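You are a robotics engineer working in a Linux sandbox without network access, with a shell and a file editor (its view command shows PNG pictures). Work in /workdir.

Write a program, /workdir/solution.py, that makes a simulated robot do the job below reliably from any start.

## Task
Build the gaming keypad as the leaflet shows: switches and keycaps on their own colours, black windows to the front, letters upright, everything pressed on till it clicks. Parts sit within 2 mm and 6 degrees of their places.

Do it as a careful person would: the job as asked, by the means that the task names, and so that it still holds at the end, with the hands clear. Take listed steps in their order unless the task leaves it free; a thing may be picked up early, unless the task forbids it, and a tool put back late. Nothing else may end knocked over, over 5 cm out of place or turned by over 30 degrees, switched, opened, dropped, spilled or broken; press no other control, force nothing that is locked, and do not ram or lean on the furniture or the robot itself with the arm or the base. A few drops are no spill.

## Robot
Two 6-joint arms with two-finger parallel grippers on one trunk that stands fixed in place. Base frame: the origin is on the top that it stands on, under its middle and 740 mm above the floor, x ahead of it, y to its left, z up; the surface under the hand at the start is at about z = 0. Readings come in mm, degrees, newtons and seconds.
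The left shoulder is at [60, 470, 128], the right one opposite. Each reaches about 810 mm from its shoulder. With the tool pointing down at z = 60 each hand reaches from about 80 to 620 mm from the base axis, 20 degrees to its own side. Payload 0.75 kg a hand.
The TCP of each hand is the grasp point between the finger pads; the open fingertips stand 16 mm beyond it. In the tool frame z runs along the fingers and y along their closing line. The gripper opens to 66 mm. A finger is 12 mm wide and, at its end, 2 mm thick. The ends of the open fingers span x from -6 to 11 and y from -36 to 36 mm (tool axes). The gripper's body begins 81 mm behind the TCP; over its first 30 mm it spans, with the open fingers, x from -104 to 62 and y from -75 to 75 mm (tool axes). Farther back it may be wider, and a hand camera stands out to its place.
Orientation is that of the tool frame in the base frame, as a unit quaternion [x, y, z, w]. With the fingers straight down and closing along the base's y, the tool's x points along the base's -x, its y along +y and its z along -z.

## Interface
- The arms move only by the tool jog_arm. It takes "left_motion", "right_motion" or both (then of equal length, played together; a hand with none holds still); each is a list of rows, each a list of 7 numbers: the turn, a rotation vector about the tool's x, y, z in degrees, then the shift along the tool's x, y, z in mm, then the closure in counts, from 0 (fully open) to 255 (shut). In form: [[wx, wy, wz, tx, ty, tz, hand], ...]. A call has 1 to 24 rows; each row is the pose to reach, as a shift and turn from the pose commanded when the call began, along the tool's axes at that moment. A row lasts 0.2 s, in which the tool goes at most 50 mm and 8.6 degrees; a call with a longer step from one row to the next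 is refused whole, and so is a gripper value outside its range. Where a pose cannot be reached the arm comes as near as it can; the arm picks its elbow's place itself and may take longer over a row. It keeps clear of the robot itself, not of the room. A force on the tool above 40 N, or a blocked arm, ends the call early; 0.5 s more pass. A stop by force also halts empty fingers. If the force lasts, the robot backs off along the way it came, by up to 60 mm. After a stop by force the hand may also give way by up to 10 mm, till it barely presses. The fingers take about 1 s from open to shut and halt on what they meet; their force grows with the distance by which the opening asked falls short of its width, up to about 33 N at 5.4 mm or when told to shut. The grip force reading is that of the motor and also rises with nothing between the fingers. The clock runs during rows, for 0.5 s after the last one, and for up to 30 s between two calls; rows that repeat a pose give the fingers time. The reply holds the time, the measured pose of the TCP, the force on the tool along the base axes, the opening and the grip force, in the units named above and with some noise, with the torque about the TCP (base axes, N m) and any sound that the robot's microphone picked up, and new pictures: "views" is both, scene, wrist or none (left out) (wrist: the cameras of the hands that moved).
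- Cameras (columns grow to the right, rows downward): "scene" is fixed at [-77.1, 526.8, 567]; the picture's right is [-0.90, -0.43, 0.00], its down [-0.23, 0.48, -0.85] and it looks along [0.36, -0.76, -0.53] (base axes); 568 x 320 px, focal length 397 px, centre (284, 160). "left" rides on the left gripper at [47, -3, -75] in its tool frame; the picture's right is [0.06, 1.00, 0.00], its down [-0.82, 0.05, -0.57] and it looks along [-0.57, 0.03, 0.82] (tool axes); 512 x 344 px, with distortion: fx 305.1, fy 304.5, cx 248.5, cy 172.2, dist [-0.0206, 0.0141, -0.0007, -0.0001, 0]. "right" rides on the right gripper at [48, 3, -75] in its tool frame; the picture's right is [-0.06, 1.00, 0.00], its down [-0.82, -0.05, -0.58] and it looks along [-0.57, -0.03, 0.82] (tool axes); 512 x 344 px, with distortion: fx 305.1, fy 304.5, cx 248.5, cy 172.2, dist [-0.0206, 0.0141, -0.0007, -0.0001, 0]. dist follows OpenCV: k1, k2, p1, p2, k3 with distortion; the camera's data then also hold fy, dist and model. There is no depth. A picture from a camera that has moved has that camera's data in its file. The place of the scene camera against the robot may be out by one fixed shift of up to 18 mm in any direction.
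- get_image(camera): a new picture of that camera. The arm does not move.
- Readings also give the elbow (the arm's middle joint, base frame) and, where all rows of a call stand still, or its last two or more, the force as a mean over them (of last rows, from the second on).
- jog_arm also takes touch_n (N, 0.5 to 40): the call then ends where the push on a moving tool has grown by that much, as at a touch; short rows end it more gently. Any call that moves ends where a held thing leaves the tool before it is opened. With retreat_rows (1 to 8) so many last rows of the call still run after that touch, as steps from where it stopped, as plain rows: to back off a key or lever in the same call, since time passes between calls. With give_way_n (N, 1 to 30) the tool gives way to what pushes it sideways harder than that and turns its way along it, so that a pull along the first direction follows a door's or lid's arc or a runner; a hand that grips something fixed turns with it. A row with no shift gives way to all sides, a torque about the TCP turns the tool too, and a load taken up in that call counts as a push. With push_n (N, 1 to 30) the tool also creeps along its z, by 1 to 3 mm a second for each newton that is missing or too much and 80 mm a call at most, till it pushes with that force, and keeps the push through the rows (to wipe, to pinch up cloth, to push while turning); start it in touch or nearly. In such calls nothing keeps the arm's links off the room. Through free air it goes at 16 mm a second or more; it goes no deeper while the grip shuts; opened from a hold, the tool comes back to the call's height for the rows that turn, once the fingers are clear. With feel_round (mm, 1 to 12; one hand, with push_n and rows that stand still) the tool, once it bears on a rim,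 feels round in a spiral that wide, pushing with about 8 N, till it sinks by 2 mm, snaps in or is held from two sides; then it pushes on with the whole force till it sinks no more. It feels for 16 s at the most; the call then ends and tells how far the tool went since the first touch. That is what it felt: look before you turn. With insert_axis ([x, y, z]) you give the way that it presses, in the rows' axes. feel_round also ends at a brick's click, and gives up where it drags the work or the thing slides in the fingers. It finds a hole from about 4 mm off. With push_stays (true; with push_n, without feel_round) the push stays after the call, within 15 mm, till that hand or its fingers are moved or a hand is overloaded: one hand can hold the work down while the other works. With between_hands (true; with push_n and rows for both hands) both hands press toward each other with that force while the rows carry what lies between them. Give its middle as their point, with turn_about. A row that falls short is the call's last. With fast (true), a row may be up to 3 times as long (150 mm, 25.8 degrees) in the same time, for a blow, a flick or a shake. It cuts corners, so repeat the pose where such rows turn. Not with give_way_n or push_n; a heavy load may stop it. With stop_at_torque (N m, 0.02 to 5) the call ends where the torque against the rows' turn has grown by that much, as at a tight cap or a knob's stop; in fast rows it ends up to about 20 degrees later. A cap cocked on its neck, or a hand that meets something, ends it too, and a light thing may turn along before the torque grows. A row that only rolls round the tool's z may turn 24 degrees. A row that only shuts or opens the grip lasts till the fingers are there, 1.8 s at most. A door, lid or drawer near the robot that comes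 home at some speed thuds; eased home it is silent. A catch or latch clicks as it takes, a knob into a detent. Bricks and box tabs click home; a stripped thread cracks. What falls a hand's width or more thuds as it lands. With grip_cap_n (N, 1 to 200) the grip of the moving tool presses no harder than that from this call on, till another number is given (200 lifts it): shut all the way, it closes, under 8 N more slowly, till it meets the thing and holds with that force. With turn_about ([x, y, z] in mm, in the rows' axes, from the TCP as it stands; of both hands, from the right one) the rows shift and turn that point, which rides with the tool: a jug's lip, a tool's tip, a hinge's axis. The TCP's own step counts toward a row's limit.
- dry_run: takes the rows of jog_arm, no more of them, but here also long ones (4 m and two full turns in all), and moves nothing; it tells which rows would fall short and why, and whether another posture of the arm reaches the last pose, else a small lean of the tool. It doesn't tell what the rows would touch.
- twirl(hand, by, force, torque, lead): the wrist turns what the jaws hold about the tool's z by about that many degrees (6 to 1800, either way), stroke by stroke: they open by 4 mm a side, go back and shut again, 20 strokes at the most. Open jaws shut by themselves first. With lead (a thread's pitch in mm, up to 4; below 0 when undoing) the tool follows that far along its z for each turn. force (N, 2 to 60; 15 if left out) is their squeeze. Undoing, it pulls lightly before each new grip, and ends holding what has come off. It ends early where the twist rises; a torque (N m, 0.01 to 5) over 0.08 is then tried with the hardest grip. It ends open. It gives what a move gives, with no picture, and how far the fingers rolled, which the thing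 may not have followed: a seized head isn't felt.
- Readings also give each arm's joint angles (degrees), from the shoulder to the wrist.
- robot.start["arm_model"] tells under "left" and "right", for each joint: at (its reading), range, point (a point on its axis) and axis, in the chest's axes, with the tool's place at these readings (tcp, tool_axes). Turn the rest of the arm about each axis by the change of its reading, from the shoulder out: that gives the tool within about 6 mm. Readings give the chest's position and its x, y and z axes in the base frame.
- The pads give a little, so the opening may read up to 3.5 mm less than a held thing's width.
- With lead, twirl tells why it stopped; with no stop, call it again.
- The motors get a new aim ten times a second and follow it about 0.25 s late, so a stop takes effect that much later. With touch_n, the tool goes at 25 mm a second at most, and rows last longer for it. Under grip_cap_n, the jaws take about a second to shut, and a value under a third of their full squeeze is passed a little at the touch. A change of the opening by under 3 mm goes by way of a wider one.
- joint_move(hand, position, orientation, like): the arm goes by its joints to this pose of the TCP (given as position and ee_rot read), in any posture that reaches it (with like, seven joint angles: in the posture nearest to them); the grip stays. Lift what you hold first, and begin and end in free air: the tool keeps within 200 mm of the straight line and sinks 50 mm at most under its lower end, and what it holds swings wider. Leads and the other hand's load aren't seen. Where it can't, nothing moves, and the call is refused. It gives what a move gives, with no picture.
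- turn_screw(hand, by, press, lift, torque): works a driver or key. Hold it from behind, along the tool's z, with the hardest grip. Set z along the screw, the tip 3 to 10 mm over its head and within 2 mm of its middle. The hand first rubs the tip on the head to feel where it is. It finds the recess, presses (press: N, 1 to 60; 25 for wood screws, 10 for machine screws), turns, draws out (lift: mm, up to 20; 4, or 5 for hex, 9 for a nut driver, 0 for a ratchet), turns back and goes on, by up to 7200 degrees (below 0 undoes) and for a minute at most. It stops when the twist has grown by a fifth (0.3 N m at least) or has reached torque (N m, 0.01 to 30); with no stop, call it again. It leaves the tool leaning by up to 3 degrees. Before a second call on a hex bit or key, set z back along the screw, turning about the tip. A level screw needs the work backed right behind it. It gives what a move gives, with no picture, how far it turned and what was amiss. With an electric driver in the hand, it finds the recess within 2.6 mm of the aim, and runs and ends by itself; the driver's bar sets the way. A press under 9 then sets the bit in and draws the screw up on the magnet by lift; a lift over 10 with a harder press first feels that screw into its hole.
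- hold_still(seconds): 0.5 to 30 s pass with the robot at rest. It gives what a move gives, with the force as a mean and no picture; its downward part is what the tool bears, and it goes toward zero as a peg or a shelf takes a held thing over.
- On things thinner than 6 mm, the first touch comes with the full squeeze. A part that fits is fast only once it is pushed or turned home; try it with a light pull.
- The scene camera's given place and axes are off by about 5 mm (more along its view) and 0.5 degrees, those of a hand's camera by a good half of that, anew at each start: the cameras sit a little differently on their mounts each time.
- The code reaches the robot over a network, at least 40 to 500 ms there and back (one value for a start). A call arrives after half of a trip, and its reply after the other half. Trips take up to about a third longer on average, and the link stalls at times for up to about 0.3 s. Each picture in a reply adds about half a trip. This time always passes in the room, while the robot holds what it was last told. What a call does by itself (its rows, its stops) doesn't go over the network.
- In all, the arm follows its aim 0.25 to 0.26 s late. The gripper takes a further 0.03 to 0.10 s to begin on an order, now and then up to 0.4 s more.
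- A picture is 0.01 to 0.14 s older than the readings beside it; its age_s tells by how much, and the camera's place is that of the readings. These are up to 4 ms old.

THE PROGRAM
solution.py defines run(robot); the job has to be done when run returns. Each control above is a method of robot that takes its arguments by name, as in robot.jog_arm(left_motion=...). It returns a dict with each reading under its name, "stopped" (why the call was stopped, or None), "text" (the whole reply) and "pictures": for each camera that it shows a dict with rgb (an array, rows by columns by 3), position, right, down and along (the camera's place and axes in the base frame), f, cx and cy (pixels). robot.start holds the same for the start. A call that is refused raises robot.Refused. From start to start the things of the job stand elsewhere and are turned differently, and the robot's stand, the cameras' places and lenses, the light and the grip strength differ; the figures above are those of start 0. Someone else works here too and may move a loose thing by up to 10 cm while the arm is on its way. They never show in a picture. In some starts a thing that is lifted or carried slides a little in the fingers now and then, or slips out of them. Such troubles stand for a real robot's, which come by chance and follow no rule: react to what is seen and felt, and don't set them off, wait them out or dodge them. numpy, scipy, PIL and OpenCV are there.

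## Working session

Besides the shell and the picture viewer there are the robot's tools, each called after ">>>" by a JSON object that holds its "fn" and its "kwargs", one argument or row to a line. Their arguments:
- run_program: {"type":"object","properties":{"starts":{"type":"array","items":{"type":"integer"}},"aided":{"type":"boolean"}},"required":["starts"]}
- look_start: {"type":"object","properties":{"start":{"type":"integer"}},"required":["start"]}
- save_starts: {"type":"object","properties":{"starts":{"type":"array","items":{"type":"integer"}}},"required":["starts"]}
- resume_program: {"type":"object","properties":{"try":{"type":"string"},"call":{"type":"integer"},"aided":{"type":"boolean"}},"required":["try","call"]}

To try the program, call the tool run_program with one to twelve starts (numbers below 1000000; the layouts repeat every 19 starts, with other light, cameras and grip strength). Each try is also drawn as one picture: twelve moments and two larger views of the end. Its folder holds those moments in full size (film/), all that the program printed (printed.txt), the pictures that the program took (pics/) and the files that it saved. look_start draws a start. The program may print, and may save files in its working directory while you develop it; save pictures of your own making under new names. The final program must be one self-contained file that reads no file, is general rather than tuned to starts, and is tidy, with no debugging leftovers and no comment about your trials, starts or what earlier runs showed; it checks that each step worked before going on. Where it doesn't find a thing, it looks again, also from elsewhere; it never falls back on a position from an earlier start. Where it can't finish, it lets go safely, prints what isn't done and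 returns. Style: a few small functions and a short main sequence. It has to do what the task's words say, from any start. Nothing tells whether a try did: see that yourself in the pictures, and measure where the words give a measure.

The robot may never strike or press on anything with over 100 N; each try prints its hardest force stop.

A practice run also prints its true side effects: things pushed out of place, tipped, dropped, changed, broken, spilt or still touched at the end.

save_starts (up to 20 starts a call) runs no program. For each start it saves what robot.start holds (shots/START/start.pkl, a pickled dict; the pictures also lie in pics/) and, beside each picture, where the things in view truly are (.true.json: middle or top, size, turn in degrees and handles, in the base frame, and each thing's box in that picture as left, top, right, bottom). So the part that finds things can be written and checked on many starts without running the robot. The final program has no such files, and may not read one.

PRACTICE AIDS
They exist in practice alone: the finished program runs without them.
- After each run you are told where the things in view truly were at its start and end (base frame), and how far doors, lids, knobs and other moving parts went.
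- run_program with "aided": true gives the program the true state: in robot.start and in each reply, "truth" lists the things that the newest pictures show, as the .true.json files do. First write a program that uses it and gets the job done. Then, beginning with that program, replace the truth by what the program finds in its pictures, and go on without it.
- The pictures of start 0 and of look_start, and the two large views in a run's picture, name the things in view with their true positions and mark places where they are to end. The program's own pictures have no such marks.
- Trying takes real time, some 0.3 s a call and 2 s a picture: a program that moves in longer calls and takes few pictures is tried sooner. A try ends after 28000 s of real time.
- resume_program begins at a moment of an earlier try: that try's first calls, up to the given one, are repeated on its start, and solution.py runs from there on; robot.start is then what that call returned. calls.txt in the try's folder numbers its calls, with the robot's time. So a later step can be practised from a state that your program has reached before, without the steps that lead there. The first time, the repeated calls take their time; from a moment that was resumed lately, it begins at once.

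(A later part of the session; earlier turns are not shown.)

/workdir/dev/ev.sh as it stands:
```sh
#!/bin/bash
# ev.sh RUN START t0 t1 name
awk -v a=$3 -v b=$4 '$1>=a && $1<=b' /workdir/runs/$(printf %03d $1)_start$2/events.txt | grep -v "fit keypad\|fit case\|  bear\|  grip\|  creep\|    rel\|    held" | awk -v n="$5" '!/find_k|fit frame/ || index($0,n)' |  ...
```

>>> {"fn": "run_program", "kwargs": {
  "starts": [183,184,185,186,187,188,189,190,191,192,193,194]
}}

```text
start 183: the program ran to its end; ended at 677 s after 242 calls; force stops 0; side effects: none; picture: runs/026_start183/film.png
truly, at the start (base frame, mm): keypad case middle [125.0, 224.0, 17.0], turned -110.0 degrees; red key switch middle [214.0, 204.0, 14.0], turned -89.0 degrees; yellow key switch middle [277.0, 173.0, 14.0], turned 28.0 degrees; green key switch middle [215.0, 114.0, 14.0], turned -89.0 degrees; blue key switch middle [262.0, 137.0, 14.0], turned -89.0 degrees; white key switch middle [215.0, 159.0, 14.0], turned -89.0 degrees; red keycap middle [265.0, -127.0, 11.0], turned -89.0 degrees; yellow keycap middle [218.0, -106.0, 11.0], turned -89.0 degrees; green keycap middle [285.0, -191.0, 11.0], turned -140.0 degrees; blue keycap middle [219.0, -196.0, 11.0], turned -89.0 degrees; white keycap middle [219.0, -151.0, 11.0], turned -89.0 degrees; keypad top frame middle [316.0, 5.0, 17.0], turned -89.0 degrees; volume knob middle [118.0, -46.0, 8.0], turned -128.0 degrees; keypad leaflet middle [494.0, -46.0, 133.0], turned -88.0 degrees; small beige work board middle [272.0, 5.0, 7.0], turned -89.0 degrees; red t-shirt middle [463.0, 363.0, 44.0]
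truly, at the end (base frame, mm): keypad case middle [212.0, 14.0, 23.0], turned -89.0 degrees; red key switch middle [210.0, 64.0, 25.0], turned -90.0 degrees; yellow key switch middle [211.0, 45.0, 25.0], turned -90.0 degrees; green key switch middle [211.0, 26.0, 25.0], turned -90.0 degrees; blue key switch middle [212.0, 7.0, 25.0], turned -88.0 degrees; white key switch middle [212.0, -12.0, 28.0], turned -71.0 degrees; red keycap middle [266.0, -127.0, 11.0], turned -89.0 degrees; yellow keycap middle [218.0, -106.0, 11.0], turned -89.0 degrees; green keycap middle [285.0, -191.0, 11.0], turned -140.0 degrees; blue keycap middle [219.0, -196.0, 11.0], turned -89.0 degrees; white keycap middle [219.0, -151.0, 11.0], turned -89.0 degrees; keypad top frame middle [316.0, 5.0, 17.0], turned -89.0 degrees; volume knob middle [118.0, -46.0, 8.0], turned -128.0 degrees; small beige work board middle [272.0, 5.0, 7.0], turned -89.0 degrees; blue plug middle [229.0, -506.0, 6.0], turned 90.0 degrees; blue plug middle [229.0, -546.0, 6.0], turned 90.0 degrees
160 red switch: stopped in row 4 (left hand): the held thing left the tool; the commanded pose is now the measured one
407 blue switch: FORCED DROP
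528 white switch: FORCED DROP
599 white switch: the white switch is not where it was seen
654 white switch: the left arm cannot get there
657 white switch: the left arm cannot get there
660 white switch: the left arm cannot get there
664 white switch: the left arm cannot get there
668 white switch: the left arm cannot get there
671 white switch: the left arm cannot get there
674 white switch: the left arm cannot get there
677 white switch: the left arm cannot get there
STATE['prints'] == MAX_SETBACKS: raise KeyboardInterrupt('too many setbacks')
                                        ^^^^^^^^^^^^^^^^^^^^^^^^^^^^^^^^^^^^^^^^^^^^
KeyboardInterrupt: too many setbacks

t 677 cpu 185 shots 57 calls 187

start 184: the program ran to its end; ended at 1044 s after 435 calls; force stops 0; side effects: none; picture: runs/026_start184/film.png
truly, at the start (base frame, mm): keypad case middle [74.0, 116.0, 17.0], turned 101.0 degrees; red key switch middle [183.0, 341.0, 14.0], turned -90.0 degrees; yellow key switch middle [230.0, 318.0, 14.0], turned -90.0 degrees; green key switch middle [183.0, 251.0, 14.0], turned -90.0 degrees; blue key switch middle [230.0, 273.0, 14.0], turned -90.0 degrees; white key switch middle [183.0, 296.0, 14.0], turned -90.0 degrees; red keycap middle [244.0, 13.0, 11.0], turned 24.0 degrees; yellow keycap middle [183.0, 31.0, 11.0], turned -90.0 degrees; green keycap middle [230.0, -36.0, 11.0], turned -90.0 degrees; blue keycap middle [183.0, -59.0, 11.0], turned -90.0 degrees; white keycap middle [183.0, -14.0, 11.0], turned -90.0 degrees; keypad top frame middle [282.0, 141.0, 17.0], turned -90.0 degrees; volume knob middle [250.0, -78.0, 14.0], turned -100.0 degrees; yellow power lead middle [358.0, -452.0, 3.0]; modular power supply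 middle [260.0, -555.0, 76.0], turned -90.0 degrees; blue power lead middle [321.0, -376.0, 3.0]
truly, at the end (base frame, mm): keypad case middle [115.0, 0.0, 17.0], turned -90.0 degrees; white key switch middle [115.0, -26.0, 19.0], turned -90.0 degrees; green keycap middle [115.0, 12.0, 28.0], turned -90.0 degrees; blue keycap middle [115.0, -7.0, 28.0], turned -90.0 degrees; white keycap middle [180.0, -73.0, 11.0], turned -167.0 degrees; keypad top frame middle [282.0, 140.0, 17.0], turned -90.0 degrees; volume knob middle [250.0, -79.0, 14.0], turned -100.0 degrees; blue plug middle [179.0, -356.0, 6.0], turned 90.0 degrees; blue plug middle [179.0, -396.0, 6.0], turned 90.0 degrees; small beige work board middle [238.0, 140.0, 7.0], turned -90.0 degrees; blue power lead middle [321.0, -376.0, 3.0]; yellow plug middle [179.0, -432.0, 6.0], turned 90.0 degrees; yellow plug middle [179.0, -472.0, 6.0], turned 90.0 degrees; modular power supply middle [260.0, -555.0, 76.0], turned -90.0 degrees; yellow power lead middle [358.0, -452.0, 3.0]; keypad leaflet middle [482.0, 186.0, 133.0], turned -96.0 degrees
530 yellow cap: FORCED DROP
735 green cap: FORCED DROP
833 blue cap: FORCED DROP
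988 white cap: FORCED DROP
1015 white cap: the left arm cannot get there
1017 white cap: the left arm cannot get there
1020 white cap: the left arm cannot get there
1022 white cap: the left arm cannot get there
1025 white cap: the left arm cannot get there
1029 white cap: the left arm cannot get there
1032 white cap: the left arm cannot get there
1037 white cap: the left arm cannot get there
1041 white cap: the left arm cannot get there
1044 white cap: the left arm cannot get there
STATE['prints'] == MAX_SETBACKS: raise KeyboardInterrupt('too many setbacks')
                                        ^^^^^^^^^^^^^^^^^^^^^^^^^^^^^^^^^^^^^^^^^^^^
KeyboardInterrupt: too many setbacks

t 1044 cpu 227 shots 99 calls 338

start 185: the program ran to its end; ended at 1314 s after 528 calls; force stops 0; side effects: none; picture: runs/026_start185/film.png
truly, at the start (base frame, mm): keypad case middle [136.0, 19.0, 21.0], turned 94.0 degrees; red key switch middle [175.0, 200.0, 14.0], turned -90.0 degrees; yellow key switch middle [222.0, 177.0, 14.0], turned -90.0 degrees; green key switch middle [175.0, 110.0, 14.0], turned -90.0 degrees; blue key switch middle [222.0, 132.0, 14.0], turned -90.0 degrees; white key switch middle [175.0, 155.0, 14.0], turned -90.0 degrees; red keycap middle [222.0, -132.0, 11.0], turned -90.0 degrees; yellow keycap middle [175.0, -110.0, 11.0], turned -90.0 degrees; green keycap middle [222.0, -177.0, 11.0], turned -90.0 degrees; blue keycap middle [175.0, -200.0, 11.0], turned -90.0 degrees; white keycap middle [175.0, -155.0, 11.0], turned -90.0 degrees; keypad top frame middle [274.0, 0.0, 17.0], turned -90.0 degrees; volume knob middle [210.0, 22.0, 14.0], turned 119.0 degrees; keypad leaflet middle [435.0, 6.0, 133.0], turned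 -89.0 degrees; small beige work board middle [230.0, 0.0, 7.0], turned -90.0 degrees; red t-shirt middle [413.0, 362.0, 44.0]
truly, at the end (base frame, mm): keypad case middle [115.0, -12.0, 17.0], turned -92.0 degrees; red keycap middle [117.0, 38.0, 28.0], turned -90.0 degrees; yellow keycap middle [116.0, 19.0, 28.0], turned -91.0 degrees; green keycap middle [116.0, 0.0, 28.0], turned -93.0 degrees; blue keycap middle [115.0, -19.0, 28.0], turned -93.0 degrees; white keycap middle [115.0, -38.0, 28.0], turned -93.0 degrees; keypad top frame middle [115.0, -12.0, 20.0], turned -92.0 degrees; volume knob middle [114.0, -62.0, 32.0], turned 119.0 degrees; red t-shirt middle [413.0, 362.0, 44.0]; blue plug middle [179.0, -506.0, 6.0], turned 90.0 degrees; blue plug middle [179.0, -546.0, 6.0], turned 90.0 degrees; blue power lead middle [321.0, -526.0, 3.0]; yellow plug middle [179.0, -582.0, 6.0], turned 90.0 degrees; yellow plug middle [179.0, -622.0, 6.0], turned 90.0 degrees; yellow power lead middle [358.0, -602.0, 3.0]; small beige work board middle [230.0, 0.0, 7.0], turned -90.0 degrees
175 red switch: stopped in row 13 (left hand): the held thing left the tool; the commanded pose is now the measured one
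1023 white cap: FORCED DROP
1112 frame: FORCED DROP
1165 frame: stopped in row 15 (left hand): the held thing left the tool; the commanded pose is now the measured one
1314 the keypad is built
t 1314 cpu 221 shots 122 calls 408

start 186: the program ran to its end; ended at 1702 s after 589 calls; force stops 0; side effects: none; picture: runs/026_start186/film.png
truly, at the start (base frame, mm): keypad case middle [169.0, 33.0, 22.0], turned -133.0 degrees; red key switch middle [175.0, 250.0, 14.0], turned -90.0 degrees; yellow key switch middle [222.0, 227.0, 14.0], turned -90.0 degrees; green key switch middle [175.0, 160.0, 14.0], turned -90.0 degrees; blue key switch middle [241.0, 179.0, 14.0], turned 74.0 degrees; white key switch middle [175.0, 205.0, 14.0], turned -90.0 degrees; red keycap middle [241.0, -70.0, 11.0], turned -62.0 degrees; yellow keycap middle [175.0, -60.0, 11.0], turned -90.0 degrees; green keycap middle [222.0, -127.0, 11.0], turned -90.0 degrees; blue keycap middle [175.0, -150.0, 11.0], turned -90.0 degrees; white keycap middle [175.0, -105.0, 11.0], turned -90.0 degrees; keypad top frame middle [274.0, 50.0, 17.0], turned -90.0 degrees; volume knob middle [138.0, -201.0, 8.0], turned -39.0 degrees; keypad leaflet middle [470.0, 44.0, 133.0], turned -84.0 degrees; small beige work board middle [230.0, 50.0, 7.0], turned -90.0 degrees; blue power lead middle [321.0, -476.0, 3.0]
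truly, at the end (base frame, mm): keypad case middle [106.0, -8.0, 17.0], turned -90.0 degrees; yellow key switch middle [106.0, 23.0, 19.0], turned -89.0 degrees; green key switch middle [106.0, 4.0, 19.0], turned -89.0 degrees; blue key switch middle [106.0, -15.0, 19.0], turned -91.0 degrees; white key switch middle [106.0, -34.0, 19.0], turned -90.0 degrees; red keycap middle [106.0, 42.0, 28.0], turned -90.0 degrees; yellow keycap middle [46.0, 21.0, 5.0], turned -103.0 degrees; blue keycap middle [175.0, -150.0, 11.0], turned -90.0 degrees; white keycap middle [175.0, -105.0, 11.0], turned -90.0 degrees; keypad top frame middle [274.0, 50.0, 17.0], turned -90.0 degrees; volume knob middle [138.0, -201.0, 8.0], turned -39.0 degrees; small beige work board middle [230.0, 50.0, 7.0], turned -90.0 degrees; blue plug middle [179.0, -456.0, 6.0], turned 90.0 degrees; blue plug middle [179.0, -496.0, 6.0], turned 90.0 degrees; blue power lead middle [321.0, -476.0, 3.0]; yellow plug middle [179.0, -532.0, 6.0], turned 90.0 degrees
337 blue switch: FORCED DROP
526 white switch: FORCED DROP
554 white switch: the white switch is not where it was seen
587 white switch: the white switch is not where it was seen
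806 red cap: FORCED DROP
920 yellow cap: FORCED DROP
1309 yellow cap: the yellow cap is not to be seen
1692 yellow cap: the yellow cap is not to be seen
^^^^^^^^^^^
  File "solution.py", line 1614, in _read
    if NOW[0] > MAX_T: raise KeyboardInterrupt('too long')
                       ^^^^^^^^^^^^^^^^^^^^^^^^^^^^^^^^^^^
KeyboardInterrupt: too long

t 1702 cpu 539 shots 160 calls 430

start 187: the program ran to its end; ended at 1105 s after 518 calls; force stops 0; side effects: none; picture: runs/026_start187/film.png
truly, at the start (base frame, mm): keypad case middle [209.0, 90.0, 22.0], turned -35.0 degrees; red key switch middle [208.0, 302.0, 14.0], turned -43.0 degrees; yellow key switch middle [272.0, 280.0, 14.0], turned -91.0 degrees; green key switch middle [224.0, 214.0, 14.0], turned -91.0 degrees; blue key switch middle [271.0, 235.0, 14.0], turned -91.0 degrees; white key switch middle [225.0, 259.0, 14.0], turned -91.0 degrees; red keycap middle [266.0, -29.0, 11.0], turned -91.0 degrees; yellow keycap middle [200.0, -1.0, 11.0], turned -105.0 degrees; green keycap middle [265.0, -74.0, 11.0], turned -91.0 degrees; blue keycap middle [217.0, -96.0, 11.0], turned -91.0 degrees; white keycap middle [218.0, -51.0, 11.0], turned -91.0 degrees; keypad top frame middle [321.0, 102.0, 17.0], turned -91.0 degrees; volume knob middle [136.0, -145.0, 8.0], turned -3.0 degrees; keypad leaflet middle [511.0, 117.0, 133.0], turned -81.0 degrees; small beige work board middle [277.0, 103.0, 7.0], turned -91.0 degrees; red t-shirt middle [463.0, 462.0, 44.0]
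truly, at the end (base frame, mm): keypad case middle [117.0, 5.0, 17.0], turned -92.0 degrees; green key switch middle [117.0, 17.0, 19.0], turned -92.0 degrees; red keycap middle [118.0, 55.0, 28.0], turned -91.0 degrees; yellow keycap middle [118.0, 36.0, 28.0], turned -91.0 degrees; green keycap middle [117.0, 17.0, 28.0], turned -91.0 degrees; blue keycap middle [117.0, -2.0, 28.0], turned -92.0 degrees; white keycap middle [116.0, -21.0, 28.0], turned -93.0 degrees; keypad top frame middle [117.0, 5.0, 20.0], turned -91.0 degrees; volume knob middle [116.0, -45.0, 32.0], turned 55.0 degrees; blue plug middle [229.0, -406.0, 6.0], turned 90.0 degrees; blue plug middle [229.0, -446.0, 6.0], turned 90.0 degrees; yellow plug middle [229.0, -482.0, 6.0], turned 90.0 degrees; blue power lead middle [371.0, -426.0, 3.0]; yellow plug middle [229.0, -522.0, 6.0], turned 90.0 degrees; small beige work board middle [277.0, 103.0, 7.0], turned -91.0 degrees; red t-shirt middle [463.0, 462.0, 44.0]
694 white cap: FORCED DROP
931 frame: FORCED DROP
1010 knob: FORCED DROP
1104 the keypad is built
t 1104 cpu 258 shots 121 calls 399

start 188: the program ran to its end; ended at 1701 s after 727 calls; force stops 0; side effects: none; picture: runs/026_start188/film.png
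truly, at the start (base frame, mm): keypad case middle [96.0, 235.0, 17.0], turned -160.0 degrees; red key switch middle [184.0, 144.0, 14.0], turned -95.0 degrees; yellow key switch middle [229.0, 118.0, 14.0], turned -95.0 degrees; green key switch middle [177.0, 55.0, 14.0], turned -95.0 degrees; blue key switch middle [226.0, 73.0, 14.0], turned -95.0 degrees; white key switch middle [192.0, 104.0, 14.0], turned -126.0 degrees; red keycap middle [205.0, -190.0, 11.0], turned -95.0 degrees; yellow keycap middle [160.0, -165.0, 11.0], turned -95.0 degrees; green keycap middle [201.0, -235.0, 11.0], turned -95.0 degrees; blue keycap middle [153.0, -255.0, 11.0], turned -95.0 degrees; white keycap middle [156.0, -210.0, 11.0], turned -95.0 degrees; keypad top frame middle [267.0, -63.0, 17.0], turned -95.0 degrees; volume knob middle [171.0, -131.0, 14.0], turned -141.0 degrees; keypad leaflet middle [479.0, -103.0, 133.0], turned -89.0 degrees; small beige work board middle [223.0, -59.0, 7.0], turned -95.0 degrees; red t-shirt middle [413.0, 313.0, 44.0]
truly, at the end (base frame, mm): keypad case middle [110.0, -36.0, 17.0], turned -95.0 degrees; red key switch middle [114.0, 14.0, 19.0], turned -95.0 degrees; blue key switch middle [110.0, -43.0, 19.0], turned -96.0 degrees; white key switch middle [108.0, -62.0, 19.0], turned -94.0 degrees; red keycap middle [114.0, 14.0, 28.0], turned -94.0 degrees; yellow keycap middle [113.0, -5.0, 28.0], turned -95.0 degrees; green keycap middle [111.0, -24.0, 28.0], turned -96.0 degrees; blue keycap middle [200.0, -65.0, 11.0], turned 86.0 degrees; white keycap middle [156.0, -209.0, 11.0], turned -95.0 degrees; keypad top frame middle [267.0, -63.0, 17.0], turned -95.0 degrees; volume knob middle [171.0, -130.0, 14.0], turned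 -141.0 degrees; small beige work board middle [223.0, -59.0, 7.0], turned -95.0 degrees; red t-shirt middle [413.0, 313.0, 44.0]; keypad leaflet middle [479.0, -103.0, 133.0], turned -89.0 degrees
333 blue switch: FORCED DROP
574 white switch: FORCED DROP
692 red cap: FORCED DROP
826 yellow cap: FORCED DROP
936 yellow cap: the yellow cap looks different each time
1221 green cap: FORCED DROP
1299 blue cap: FORCED DROP
1360 blue cap: the blue cap is not where it was seen
1376 blue cap: the blue cap is not where it was seen
1425 blue cap: the blue cap is not where it was seen
1473 blue cap: the blue cap is not where it was seen
1520 blue cap: the blue cap is not where it was seen
^^^^^^^^^^^
  File "solution.py", line 1614, in _read
    if NOW[0] > MAX_T: raise KeyboardInterrupt('too long')
                       ^^^^^^^^^^^^^^^^^^^^^^^^^^^^^^^^^^^
KeyboardInterrupt: too long

t 1701 cpu 521 shots 176 calls 552

start 189: the program ran to its end; ended at 1703 s after 663 calls; force stops 0; side effects: none; picture: runs/026_start189/film.png
truly, at the start (base frame, mm): keypad case middle [112.0, -28.0, 17.0], turned -99.0 degrees; red key switch middle [223.0, 309.0, 14.0], turned -91.0 degrees; yellow key switch middle [270.0, 285.0, 14.0], turned -91.0 degrees; green key switch middle [222.0, 219.0, 14.0], turned -91.0 degrees; blue key switch middle [269.0, 240.0, 14.0], turned -91.0 degrees; white key switch middle [223.0, 264.0, 14.0], turned -91.0 degrees; red keycap middle [266.0, -24.0, 11.0], turned -91.0 degrees; yellow keycap middle [219.0, -1.0, 11.0], turned -91.0 degrees; green keycap middle [265.0, -69.0, 11.0], turned -91.0 degrees; blue keycap middle [218.0, -91.0, 11.0], turned -91.0 degrees; white keycap middle [219.0, -46.0, 11.0],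 turned -91.0 degrees; keypad top frame middle [320.0, 108.0, 17.0], turned -91.0 degrees; volume knob middle [127.0, -186.0, 8.0], turned -159.0 degrees; small beige work board middle [276.0, 108.0, 7.0], turned -91.0 degrees; keypad leaflet middle [523.0, 132.0, 133.0], turned -91.0 degrees; blue power lead middle [371.0, -426.0, 3.0]
truly, at the end (base frame, mm): keypad case middle [121.0, 5.0, 17.0], turned -91.0 degrees; green key switch middle [122.0, 17.0, 19.0], turned -91.0 degrees; blue key switch middle [121.0, -2.0, 19.0], turned -89.0 degrees; white key switch middle [121.0, -21.0, 19.0], turned -90.0 degrees; red keycap middle [122.0, 55.0, 28.0], turned -90.0 degrees; yellow keycap middle [122.0, 36.0, 28.0], turned -90.0 degrees; green keycap middle [268.0, -71.0, 11.0], turned -90.0 degrees; blue keycap middle [221.0, -94.0, 11.0], turned -90.0 degrees; white keycap middle [221.0, -49.0, 11.0], turned -90.0 degrees; keypad top frame middle [321.0, 105.0, 17.0], turned -90.0 degrees; volume knob middle [127.0, -186.0, 8.0], turned -159.0 degrees; small beige work board middle [277.0, 106.0, 7.0], turned -90.0 degrees; red t-shirt middle [463.0, 463.0, 44.0]; keypad leaflet middle [523.0, 132.0, 133.0], turned -91.0 degrees
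150 red switch: FORCED DROP
302 yellow switch: the fingers closed to 0.1 mm and do not hold the yellow switch
355 yellow switch: FORCED DROP
490 green switch: FORCED DROP
617 blue switch: FORCED DROP
927 red cap: FORCED DROP
999 red cap: the fingers closed to 0.0 mm and do not hold the red cap
1330 yellow cap: FORCED DROP
1402 yellow cap: the yellow cap looks different each time
1445 yellow cap: the left arm cannot get there
1486 yellow cap: the yellow cap is not between the fingers
^^^^^^^^^^^
  File "solution.py", line 1614, in _read
    if NOW[0] > MAX_T: raise KeyboardInterrupt('too long')
                       ^^^^^^^^^^^^^^^^^^^^^^^^^^^^^^^^^^^
KeyboardInterrupt: too long

t 1703 cpu 433 shots 146 calls 518

start 190: the program ran to its end; ended at 1192 s after 577 calls; force stops 0; side effects: pad knob is still touched; picture: runs/026_start190/film.png
truly, at the start (base frame, mm): keypad case middle [188.0, -46.0, 20.0], turned -70.0 degrees; red key switch middle [228.0, 162.0, 14.0], turned -91.0 degrees; yellow key switch middle [265.0, 152.0, 14.0], turned -85.0 degrees; green key switch middle [227.0, 72.0, 14.0], turned -91.0 degrees; blue key switch middle [274.0, 93.0, 14.0], turned -91.0 degrees; white key switch middle [227.0, 117.0, 14.0], turned -91.0 degrees; red keycap middle [257.0, -176.0, 11.0], turned -136.0 degrees; yellow keycap middle [224.0, -148.0, 11.0], turned -91.0 degrees; green keycap middle [270.0, -216.0, 11.0], turned -91.0 degrees; blue keycap middle [208.0, -240.0, 11.0], turned 57.0 degrees; white keycap middle [223.0, -193.0, 11.0], turned -91.0 degrees; keypad top frame middle [324.0, -39.0, 17.0], turned -91.0 degrees; volume knob middle [110.0, -32.0, 8.0], turned 43.0 degrees; small beige work board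 middle [280.0, -39.0, 7.0], turned -91.0 degrees; keypad leaflet middle [513.0, -55.0, 133.0], turned -95.0 degrees; blue plug middle [229.0, -556.0, 6.0], turned 90.0 degrees
truly, at the end (base frame, mm): keypad case middle [223.0, -46.0, 23.0], turned -91.0 degrees; red keycap middle [225.0, 4.0, 34.0], turned -91.0 degrees; yellow keycap middle [224.0, -15.0, 34.0], turned -92.0 degrees; green keycap middle [224.0, -34.0, 34.0], turned -92.0 degrees; blue keycap middle [223.0, -53.0, 34.0], turned -92.0 degrees; white keycap middle [223.0, -72.0, 34.0], turned -92.0 degrees; keypad top frame middle [223.0, -46.0, 26.0], turned -91.0 degrees; volume knob middle [103.0, 59.0, 73.0], turned -136.0 degrees; small beige work board middle [280.0, -39.0, 7.0], turned -91.0 degrees; blue plug middle [229.0, -556.0, 6.0], turned 90.0 degrees; keypad leaflet middle [513.0, -55.0, 133.0], turned -95.0 degrees; red t-shirt middle [463.0, 313.0, 44.0]
585 blue cap: FORCED DROP
742 white cap: FORCED DROP
859 frame: FORCED DROP
865 frame: no hand can reach the frame
867 frame: no hand can reach the frame
898 frame: no hand can reach the frame
1014 knob: FORCED DROP
1064 knob: there is no free spot for the knob
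1072 clearing the hand: there is no free spot for the knob
1072 clearing the hand: there is no free spot for the knob
1072 clearing the hand: there is no free spot for the knob
1180 knob: there is no free spot for the knob
1192 clearing the hand: there is no free spot for the knob
1192 clearing the hand: there is no free spot for the knob
STATE['prints'] == MAX_SETBACKS: raise KeyboardInterrupt('too many setbacks')
                                        ^^^^^^^^^^^^^^^^^^^^^^^^^^^^^^^^^^^^^^^^^^^^
KeyboardInterrupt: too many setbacks

t 1192 cpu 279 shots 130 calls 449

start 191: the program ran to its end; ended at 1701 s after 627 calls; force stops 0; side effects: none; picture: runs/026_start191/film.png
truly, at the start (base frame, mm): keypad case middle [107.0, 77.0, 17.0], turned -104.0 degrees; red key switch middle [225.0, 300.0, 14.0], turned -90.0 degrees; yellow key switch middle [286.0, 282.0, 14.0], turned -78.0 degrees; green key switch middle [225.0, 210.0, 14.0], turned -90.0 degrees; blue key switch middle [272.0, 232.0, 14.0], turned -90.0 degrees; white key switch middle [225.0, 255.0, 14.0], turned -90.0 degrees; red keycap middle [272.0, -32.0, 11.0], turned -90.0 degrees; yellow keycap middle [225.0, -10.0, 11.0], turned -90.0 degrees; green keycap middle [272.0, -77.0, 11.0], turned -90.0 degrees; blue keycap middle [225.0, -100.0, 11.0], turned -90.0 degrees; white keycap middle [225.0, -55.0, 11.0], turned -90.0 degrees; keypad top frame middle [324.0, 100.0, 17.0], turned -90.0 degrees; volume knob middle [270.0, -178.0, 8.0], turned 50.0 degrees; small beige work board middle [280.0, 100.0, 7.0], turned -90.0 degrees; keypad leaflet middle [517.0, 79.0, 133.0], turned -90.0 degrees; blue plug middle [229.0, -406.0, 6.0], turned 90.0 degrees
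truly, at the end (base frame, mm): keypad case middle [129.0, -11.0, 17.0], turned -90.0 degrees; green key switch middle [129.0, 1.0, 19.0], turned -89.0 degrees; blue key switch middle [130.0, -18.0, 19.0], turned -91.0 degrees; white key switch middle [130.0, -37.0, 19.0], turned -89.0 degrees; red keycap middle [129.0, 39.0, 28.0], turned -90.0 degrees; yellow keycap middle [129.0, 20.0, 28.0], turned -89.0 degrees; green keycap middle [279.0, -45.0, 11.0], turned -180.0 degrees; blue keycap middle [225.0, -100.0, 11.0], turned -90.0 degrees; white keycap middle [225.0, -55.0, 11.0], turned -90.0 degrees; keypad top frame middle [324.0, 100.0, 17.0], turned -90.0 degrees; volume knob middle [270.0, -178.0, 8.0], turned 50.0 degrees; small beige work board middle [280.0, 100.0, 7.0], turned -90.0 degrees; keypad leaflet middle [517.0, 79.0, 133.0], turned -90.0 degrees; red t-shirt middle [463.0, 463.0, 44.0]; blue plug middle [229.0, -406.0, 6.0], turned 90.0 degrees; blue power lead middle [371.0, -426.0, 3.0]
330 blue switch: FORCED DROP
489 white switch: FORCED DROP
752 red cap: FORCED DROP
936 yellow cap: FORCED DROP
980 yellow cap: the yellow cap is not where it was seen
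1010 yellow cap: the yellow cap is not where it was seen
1364 green cap: FORCED DROP
1516 green cap: the green cap looks different each time
1588 green cap: the green cap looks different each time
^^^^^^^^^^^
  File "solution.py", line 1614, in _read
    if NOW[0] > MAX_T: raise KeyboardInterrupt('too long')
                       ^^^^^^^^^^^^^^^^^^^^^^^^^^^^^^^^^^^
KeyboardInterrupt: too long

t 1701 cpu 574 shots 152 calls 476

start 192: the program ran to its end; ended at 1283 s after 579 calls; force stops 0; side effects: none; picture: runs/026_start192/film.png
truly, at the start (base frame, mm): keypad case middle [91.0, 217.0, 17.0], turned -45.0 degrees; red key switch middle [225.0, 300.0, 14.0], turned -90.0 degrees; yellow key switch middle [272.0, 277.0, 14.0], turned -90.0 degrees; green key switch middle [241.0, 215.0, 14.0], turned 9.0 degrees; blue key switch middle [272.0, 232.0, 14.0], turned -90.0 degrees; white key switch middle [225.0, 255.0, 14.0], turned -90.0 degrees; red keycap middle [285.0, -42.0, 11.0], turned 16.0 degrees; yellow keycap middle [225.0, -10.0, 11.0], turned -90.0 degrees; green keycap middle [291.0, -92.0, 11.0], turned -148.0 degrees; blue keycap middle [225.0, -100.0, 11.0], turned -90.0 degrees; white keycap middle [225.0, -55.0, 11.0], turned -90.0 degrees; keypad top frame middle [324.0, 100.0, 17.0], turned -90.0 degrees; volume knob middle [366.0, -35.0, 11.0], turned -120.0 degrees; yellow power lead middle [408.0, -502.0, 3.0]; blue power lead middle [371.0, -426.0, 3.0]; modular power supply middle [310.0, -605.0, 76.0], turned -90.0 degrees
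truly, at the end (base frame, mm): keypad case middle [122.0, -5.0, 17.0], turned -90.0 degrees; red keycap middle [122.0, 45.0, 28.0], turned -91.0 degrees; yellow keycap middle [122.0, 26.0, 28.0], turned -92.0 degrees; green keycap middle [122.0, 7.0, 28.0], turned -90.0 degrees; blue keycap middle [122.0, -12.0, 28.0], turned -89.0 degrees; white keycap middle [122.0, -31.0, 28.0], turned -93.0 degrees; keypad top frame middle [122.0, -5.0, 20.0], turned -90.0 degrees; volume knob middle [121.0, -55.0, 32.0], turned 129.0 degrees; blue plug middle [229.0, -446.0, 6.0], turned 90.0 degrees; yellow plug middle [229.0, -482.0, 6.0], turned 90.0 degrees; blue power lead middle [371.0, -426.0, 3.0]; yellow plug middle [229.0, -522.0, 6.0], turned 90.0 degrees; small beige work board middle [280.0, 100.0, 7.0], turned -90.0 degrees; red t-shirt middle [463.0, 462.0, 44.0]; modular power supply middle [310.0, -605.0, 76.0], turned -90.0 degrees; yellow power lead middle [408.0, -502.0, 3.0]
253 yellow switch: stopped in row 2 (left hand): the held thing left the tool; the commanded pose is now the measured one
772 white cap: FORCED DROP
984 frame: FORCED DROP
1164 knob: FORCED DROP
1283 the keypad is built
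t 1283 cpu 249 shots 128 calls 453

start 193: the program ran to its end; ended at 1701 s after 645 calls; force stops 0; side effects: none; picture: runs/026_start193/film.png
truly, at the start (base frame, mm): keypad case middle [244.0, 55.0, 23.0], turned -89.0 degrees; red key switch middle [222.0, 255.0, 14.0], turned -89.0 degrees; yellow key switch middle [269.0, 233.0, 14.0], turned -89.0 degrees; green key switch middle [224.0, 165.0, 14.0], turned -89.0 degrees; blue key switch middle [270.0, 188.0, 14.0], turned -89.0 degrees; white key switch middle [208.0, 214.0, 14.0], turned -9.0 degrees; red keycap middle [277.0, -76.0, 11.0], turned -89.0 degrees; yellow keycap middle [228.0, -42.0, 11.0], turned 96.0 degrees; green keycap middle [278.0, -121.0, 11.0], turned -89.0 degrees; blue keycap middle [231.0, -145.0, 11.0], turned -89.0 degrees; white keycap middle [213.0, -105.0, 11.0], turned -148.0 degrees; keypad top frame middle [325.0, 57.0, 17.0], turned -89.0 degrees; volume knob middle [280.0, 150.0, 14.0], turned 176.0 degrees; keypad leaflet middle [528.0, 73.0, 133.0], turned -96.0 degrees; small beige work board middle [281.0, 56.0, 7.0], turned -89.0 degrees; red t-shirt middle [463.0, 412.0, 44.0]
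truly, at the end (base frame, mm): keypad case middle [116.0, 5.0, 17.0], turned -89.0 degrees; red key switch middle [115.0, 55.0, 19.0], turned -89.0 degrees; yellow key switch middle [116.0, 36.0, 19.0], turned -89.0 degrees; blue key switch middle [117.0, -2.0, 19.0], turned -89.0 degrees; white key switch middle [117.0, -21.0, 19.0], turned -88.0 degrees; red keycap middle [115.0, 55.0, 28.0], turned -89.0 degrees; yellow keycap middle [116.0, 36.0, 28.0], turned -90.0 degrees; green keycap middle [116.0, 17.0, 28.0], turned -91.0 degrees; blue keycap middle [113.0, 121.0, 5.0], turned 92.0 degrees; white keycap middle [213.0, -105.0, 11.0], turned -148.0 degrees; keypad top frame middle [326.0, 57.0, 17.0], turned -89.0 degrees; volume knob middle [280.0, 150.0, 14.0], turned 176.0 degrees; small beige work board middle [282.0, 56.0, 7.0], turned -89.0 degrees; blue power lead middle [371.0, -476.0, 3.0]; keypad leaflet middle [528.0, 73.0, 133.0], turned -96.0 degrees
167 red switch: FORCED DROP
541 green switch: FORCED DROP
672 blue switch: FORCED DROP
779 white switch: FORCED DROP
1038 red cap: FORCED DROP
1249 green cap: FORCED DROP
1407 blue cap: FORCED DROP
^^^^^^^^^^^
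  File "solution.py", line 1614, in _read
    if NOW[0] > MAX_T: raise KeyboardInterrupt('too long')
                       ^^^^^^^^^^^^^^^^^^^^^^^^^^^^^^^^^^^
KeyboardInterrupt: too long

t 1701 cpu 341 shots 149 calls 497

start 194: the program ran to its end; ended at 1701 s after 700 calls; force stops 2, the hardest at 44 N; side effects: pad kit is still touched; picture: runs/026_start194/film.png
truly, at the start (base frame, mm): keypad case middle [101.0, 108.0, 17.0], turned 26.0 degrees; red key switch middle [227.0, 197.0, 14.0], turned -92.0 degrees; yellow key switch middle [273.0, 173.0, 14.0], turned -92.0 degrees; green key switch middle [235.0, 121.0, 14.0], turned 18.0 degrees; blue key switch middle [272.0, 128.0, 14.0], turned -92.0 degrees; white key switch middle [226.0, 152.0, 14.0], turned -92.0 degrees; red keycap middle [264.0, -136.0, 11.0], turned -92.0 degrees; yellow keycap middle [218.0, -113.0, 11.0], turned -92.0 degrees; green keycap middle [263.0, -181.0, 11.0], turned -92.0 degrees; blue keycap middle [215.0, -203.0, 11.0], turned -92.0 degrees; white keycap middle [216.0, -158.0, 11.0], turned -92.0 degrees; keypad top frame middle [320.0, -6.0, 17.0], turned -92.0 degrees; volume knob middle [238.0, -4.0, 14.0], turned 170.0 degrees; keypad leaflet middle [488.0, 40.0, 133.0], turned -93.0 degrees; small beige work board middle [276.0, -4.0, 7.0], turned -92.0 degrees; red t-shirt middle [463.0, 363.0, 44.0]
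truly, at the end (base frame, mm): keypad case middle [120.0, -3.0, 17.0], turned -92.0 degrees; yellow key switch middle [121.0, 28.0, 19.0], turned -93.0 degrees; green key switch middle [121.0, 9.0, 19.0], turned -92.0 degrees; blue key switch middle [120.0, -10.0, 19.0], turned -93.0 degrees; white key switch middle [119.0, -29.0, 19.0], turned -93.0 degrees; red keycap middle [122.0, 47.0, 28.0], turned -92.0 degrees; yellow keycap middle [121.0, 28.0, 28.0], turned -92.0 degrees; green keycap middle [217.0, -78.0, 11.0], turned -91.0 degrees; blue keycap middle [217.0, -202.0, 11.0], turned -92.0 degrees; white keycap middle [218.0, -157.0, 11.0], turned -92.0 degrees; keypad top frame middle [322.0, -5.0, 17.0], turned -92.0 degrees; volume knob middle [240.0, -4.0, 14.0], turned 170.0 degrees; small beige work board middle [278.0, -4.0, 7.0], turned -92.0 degrees; red t-shirt middle [463.0, 363.0, 44.0]; keypad leaflet middle [488.0, 40.0, 133.0], turned -93.0 degrees
132 red switch: stopped in row 3 (left hand): the held thing left the tool; the commanded pose is now the measured one
216 yellow switch: FORCED DROP
359 green switch: FORCED DROP
539 green switch: the green switch is not where it was seen
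828 blue switch: FORCED DROP
980 white switch: FORCED DROP
1126 red cap: FORCED DROP
1262 yellow cap: FORCED DROP
1542 green cap: FORCED DROP
1590 green cap: stopped in row 20 (right hand): the force on the tool passed its limit at 43 N (the readings are from after the stop); the commanded pose is now the measured one
1606 green cap: stopped in row 20 (right hand): the force on the tool passed its limit at 44 N (the readings are from after the stop); the commanded pose is now the measured one
^^^^^^^^^^^
  File "solution.py", line 1614, in _read
    if NOW[0] > MAX_T: raise KeyboardInterrupt('too long')
                       ^^^^^^^^^^^^^^^^^^^^^^^^^^^^^^^^^^^
KeyboardInterrupt: too long

t 1701 cpu 480 shots 158 calls 543
```

```bash
cd /workdir; dev/ev.sh 26 183 595 662 "white switch"; echo; dev/ev.sh 26 184 985 1021 "white cap"
```

```text
 599.3 #53 left [-23.1 85.0 45.2 y89.5 t25.3] w 66.2
 599.3 find_key white switch [-81.1 56.0 8.0 y15.0 t172.5] 0.68 0.44
 599.3 PRINT white switch: the white switch is not where it was seen
 612.6 #54 left [125.4 68.1 147.5 y-179.9 t1.5] w 66.2
 612.6 find_key white switch [-45.8 52.0 5.0 y-83.4 t11.1] 0.75 0.41
 612.6 find_key white switch [-42.4 52.3 7.7 y-5.2 t81.5] 0.77 0.56
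 612.6 find_key white switch [-43.0 52.4 8.1 y79.7 t100.8] 0.80 0.61
 612.6 find_key white switch [-43.3 52.3 9.1 y-16.0 t114.9] 0.79 0.56
 612.6 find_key white switch [-41.1 52.9 10.9 y-121.4 t171.2] 0.75 0.45
 623.1 #55 left [66.8 259.6 145.6 y-90.0 t0.6] w 66.2
 642.5 #56 right [131.0 -65.6 149.3 y-179.8 t0.9] w 66.1
 642.5 find_key white switch [-80.4 90.1 6.2 y-115.0 t7.7] 0.87 0.48
 642.5 find_key white switch [-70.5 81.8 7.7 y-109.1 t85.9] 0.70 0.45
 642.5 find_key white switch [-77.3 87.9 9.0 y-136.6 t96.3] 0.78 0.59
 642.5 find_key white switch [-78.8 88.5 10.6 y-53.6 t112.7] 0.78 0.65
 642.5 find_key white switch [-78.5 88.0 14.1 y151.7 t169.0] 0.74 0.62
 642.5 find_key white switch [-67.6 83.1 5.8 y-113.2 t2.2] 0.72 0.39
 642.5 find_key white switch [-67.4 80.4 10.3 y-28.0 t79.6] 0.68 0.43
 642.5 find_key white switch [-55.9 77.1 9.4 y-46.6 t97.6] 0.69 0.51
 642.5 find_key white switch [-63.3 81.9 10.1 y-178.0 t119.9] 0.67 0.59
 642.5 grasp white switch left [-81.6 87.4 24.8 y-115.0 t0.0] cost 8 open 33
 654.2 ! out of reach, approached as far as the arm can: row 14 (row 14: the arm would meet the robot's body; short by 30.0 mm and
 654.2 PRINT white switch: the left arm cannot get there
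 654.2 grasp white switch left [-81.6 87.4 24.8 y-115.0 t0.0] cost -36 open 33
 657.3 ! out of reach, approached as far as the arm can: row 10 (row 10: the arm would meet the robot's body; short by 29.0 mm and
 657.3 PRINT white switch: the left arm cannot get there
 657.3 grasp white switch left [-81.6 87.4 24.8 y-115.0 t0.0] cost -4 open 33
 660.4 ! out of reach, approached as far as the arm can: row 9 (row 9: the arm would meet the robot's body; short by 31.0 mm and 5
 660.4 PRINT white switch: the left arm cannot get there
 660.4 grasp white switch left [-81.6 87.4 24.8 y-115.0 t0.0] cost 113 open 33

 986.6 drop at [120.7 -21.8 64.8 y-122.8 t16.0]
 987.9 PRINT white cap: FORCED DROP
 997.4 #98 right [181.0 -20.7 151.3 y-179.8 t0.1] w 66.3
 997.4 find_key white cap [-86.5 -49.8 3.8 y-109.3 t10.1] 0.70 0.40
 997.4 find_key white cap [-84.6 -50.8 13.3 y-2.4 t166.7] 0.74 0.47
 997.4 find_key white cap [-88.5 65.5 2.8 y-163.7 t6.8] 0.89 0.46
 997.4 find_key white cap [-86.4 65.5 12.5 y106.8 t172.1] 0.85 0.51
 997.4 grasp white cap left [-89.4 68.4 20.2 y106.3 t0.0] cost 145 open 36
1014.9 ! out of reach, approached as far as the arm can: row 3 (row 3: the arm would meet the robot's body; short by 30.0 mm and 4
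1014.9 PRINT white cap: the left arm cannot get there
1014.9 grasp white cap left [-89.4 68.4 20.2 y106.3 t0.0] cost 133 open 36
1017.4 ! out of reach, approached as far as the arm can: row 6 (row 6: the arm would meet the robot's body; short by 31.0 mm and 4
1017.4 PRINT white cap: the left arm cannot get there
1017.4 grasp white cap left [-89.4 68.4 20.2 y106.3 t0.0] cost 97 open 36
1020.0 ! out of reach, approached as far as the arm can: row 7 (row 7: the arm would meet the robot's body; short by 28.0 mm and 4
1020.0 PRINT white cap: the left arm cannot get there
1020.0 grasp white cap left [-89.4 68.4 20.2 y106.3 t0.0] cost 54 open 36
```

```bash
cd /workdir; dev/ev.sh 26 190 855 905 "frame"; dev/ev.sh 26 190 1012 1185 "knob" | cut -c1-110
```

```text
 856.1 #97 right [219.6 -45.5 78.8 y-90.5 t0.8] w 47.3
 856.1 fit frame [219.4 -43.6 60.0 y-90.1 t0.6] 0.67/267 [-0. 0.2 -0.2 -0.3 0. 0.1]
 858.1 drop at [223.7 -46.0 62.1 y-88.8 t1.8]
 859.2 PRINT frame: FORCED DROP
 864.6 #98 right [163.1 -46.8 148.2 y0.4 t0.4] w 66.1
 864.6 fit frame [219.3 -47.6 34.2 y-84.8 t2.6] 0.23/388 
 864.6 fit frame [226.0 -43.2 36.3 y-88.4 t29.3] 0.69/362 
 864.6 PRINT frame: no hand can reach the frame
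 867.1 #99 right [165.1 -43.2 149.8 y0.3 t0.1] w 66.1
 867.1 fit frame [225.3 -43.1 36.8 y-88.6 t29.5] 0.68/361 
 867.1 PRINT frame: no hand can reach the frame
 869.6 #100 right [165.2 -42.0 150.0 y0.2 t0.1] w 66.1
 869.6 fit frame [225.4 -43.3 37.0 y-88.6 t29.5] 0.67/362 
 877.7 #101 right [285.2 -42.2 151.0 y-179.9 t0.3] w 66.1
 877.7 fit frame [225.3 -43.6 35.7 y-88.8 t26.1] 0.79/353 
 882.2 #102 right [225.7 -103.0 149.6 y90.2 t0.2] w 66.1
 882.2 fit frame [225.7 -42.5 36.3 y-88.6 t29.2] 0.74/406 
 886.9 #103 right [259.3 -65.4 150.4 y-179.9 t0.1] w 66.1
 886.9 fit frame [225.1 -43.2 35.1 y-88.7 t25.1] 0.82/325 
 886.9 grasp frame right [233.0 -45.9 52.0 y-88.7 t25.1] cost 376 open 66
 897.6 #104 right [256.5 -43.7 102.8 y-88.3 t25.0] w 66.1
 897.6 fit frame [224.1 -44.5 34.9 y-88.7 t29.7] 0.78/214 
 897.6 PRINT frame: no hand can reach the frame
 903.7 #105 right [164.4 -44.1 149.1 y0.2 t0.2] w 66.1
 903.7 fit frame [226.4 -43.3 36.7 y-88.8 t29.3] 0.69/363 
1012.9 drop at [143.1 -51.3 53.8 y-51.8 t18.9]
1014.0 PRINT knob: FORCED DROP
1025.8 #120 right [202.0 -51.7 147.6 y-179.8 t0.5] w 66.1
1032.2 #121 right [203.3 -51.8 148.8 y-179.7 t0.4] w 66.1
1040.0 #122 right [143.7 -112.1 150.9 y89.7 t0.2] w 66.1
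1040.0 find_knob knob [90.0 76.4 7.0 y44.7 t89.4] 0.87 0.65
1040.0 grasp knob left [98.0 68.4 19.3 y-45.1 t5.0] cost 192 open 38
1051.3 #123 left [100.9 67.9 51.9 y-44.8 t4.5] w 65.7
1051.3 find_knob knob [90.9 69.2 6.5 y45.3 t90.2] 1.17 0.74
1051.3 find_knob knob [91.0 69.2 6.6 y45.1 t90.4] 1.19 0.75
1051.3 grasp knob left [99.1 61.3 18.7 y-44.3 t5.0] cost 126 open 38
1058.8 #124 left [99.3 61.7 18.7 y-44.3 t4.7] w 37.4
1058.8 fit knob [91.4 67.5 5.4 y137.1 t90.1] 0.71/173 [ 0.4 -1.7 -1.1 -0.1 -0.2 1.3]
1061.6 #125 left [100.0 62.2 18.2 y-44.4 t4.6] w 18.5
1061.6 fit knob [92.0 69.3 5.5 y136.7 t90.1] 0.52/74 [-0.8 0.4 0.1 -0. 0. -0.4]
1063.7 took [15.7 -0.3 -9.1 -0.9 85.5 -0.7]
1063.7 PRINT knob: there is no free spot for the knob
1071.8 PRINT clearing the hand: there is no free spot for the knob
1071.8 PRINT clearing the hand: there is no free spot for the knob
1071.8 PRINT clearing the hand: there is no free spot for the knob
1148.9 #126 left [154.6 73.8 151.9 y-179.8 t0.2] w 65.7
1148.9 find_knob knob [-68.8 -72.5 9.1 y29.2 t89.5] 0.66 0.57
1148.9 find_knob knob [-42.2 59.0 7.2 y2.2 t89.3] 0.68 0.53
1148.9 find_knob knob [94.6 66.9 11.5 y45.4 t88.3] 0.99 0.77
1148.9 grasp knob left [100.4 61.2 24.6 y135.3 t17.0] cost 155 open 38
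1155.5 #127 left [109.1 54.1 55.4 y135.5 t17.0] w 65.7
1155.5 find_knob knob [93.4 67.0 10.6 y44.5 t90.9] 0.95 0.64
1155.5 find_knob knob [94.1 66.3 11.8 y43.2 t89.7] 0.90 0.56
1155.5 grasp knob left [99.2 61.3 23.3 y135.1 t17.0] cost 76 open 38
1167.0 #128 left [100.3 61.4 22.7 y135.0 t16.9] w 37.4
1167.0 fit knob [91.7 66.9 9.9 y-44.6 t89.7] 0.44/209 [-1.8 -0. -0.7 -0.9 -0.8 0.3]
1177.9 #129 left [96.9 61.7 23.1 y135.2 t15.9] w 18.9
1177.9 fit knob [92.2 66.2 9.6 y-45.1 t89.7] 0.69/133 [ 0.6 -0.7 -0.3 -0.1 0.1 -0.3]
1180.0 took [-10.4 0.1 -13.2 -0.1 -73.8 0.1]
1180.0 PRINT knob: there is no free spot for the knob
```

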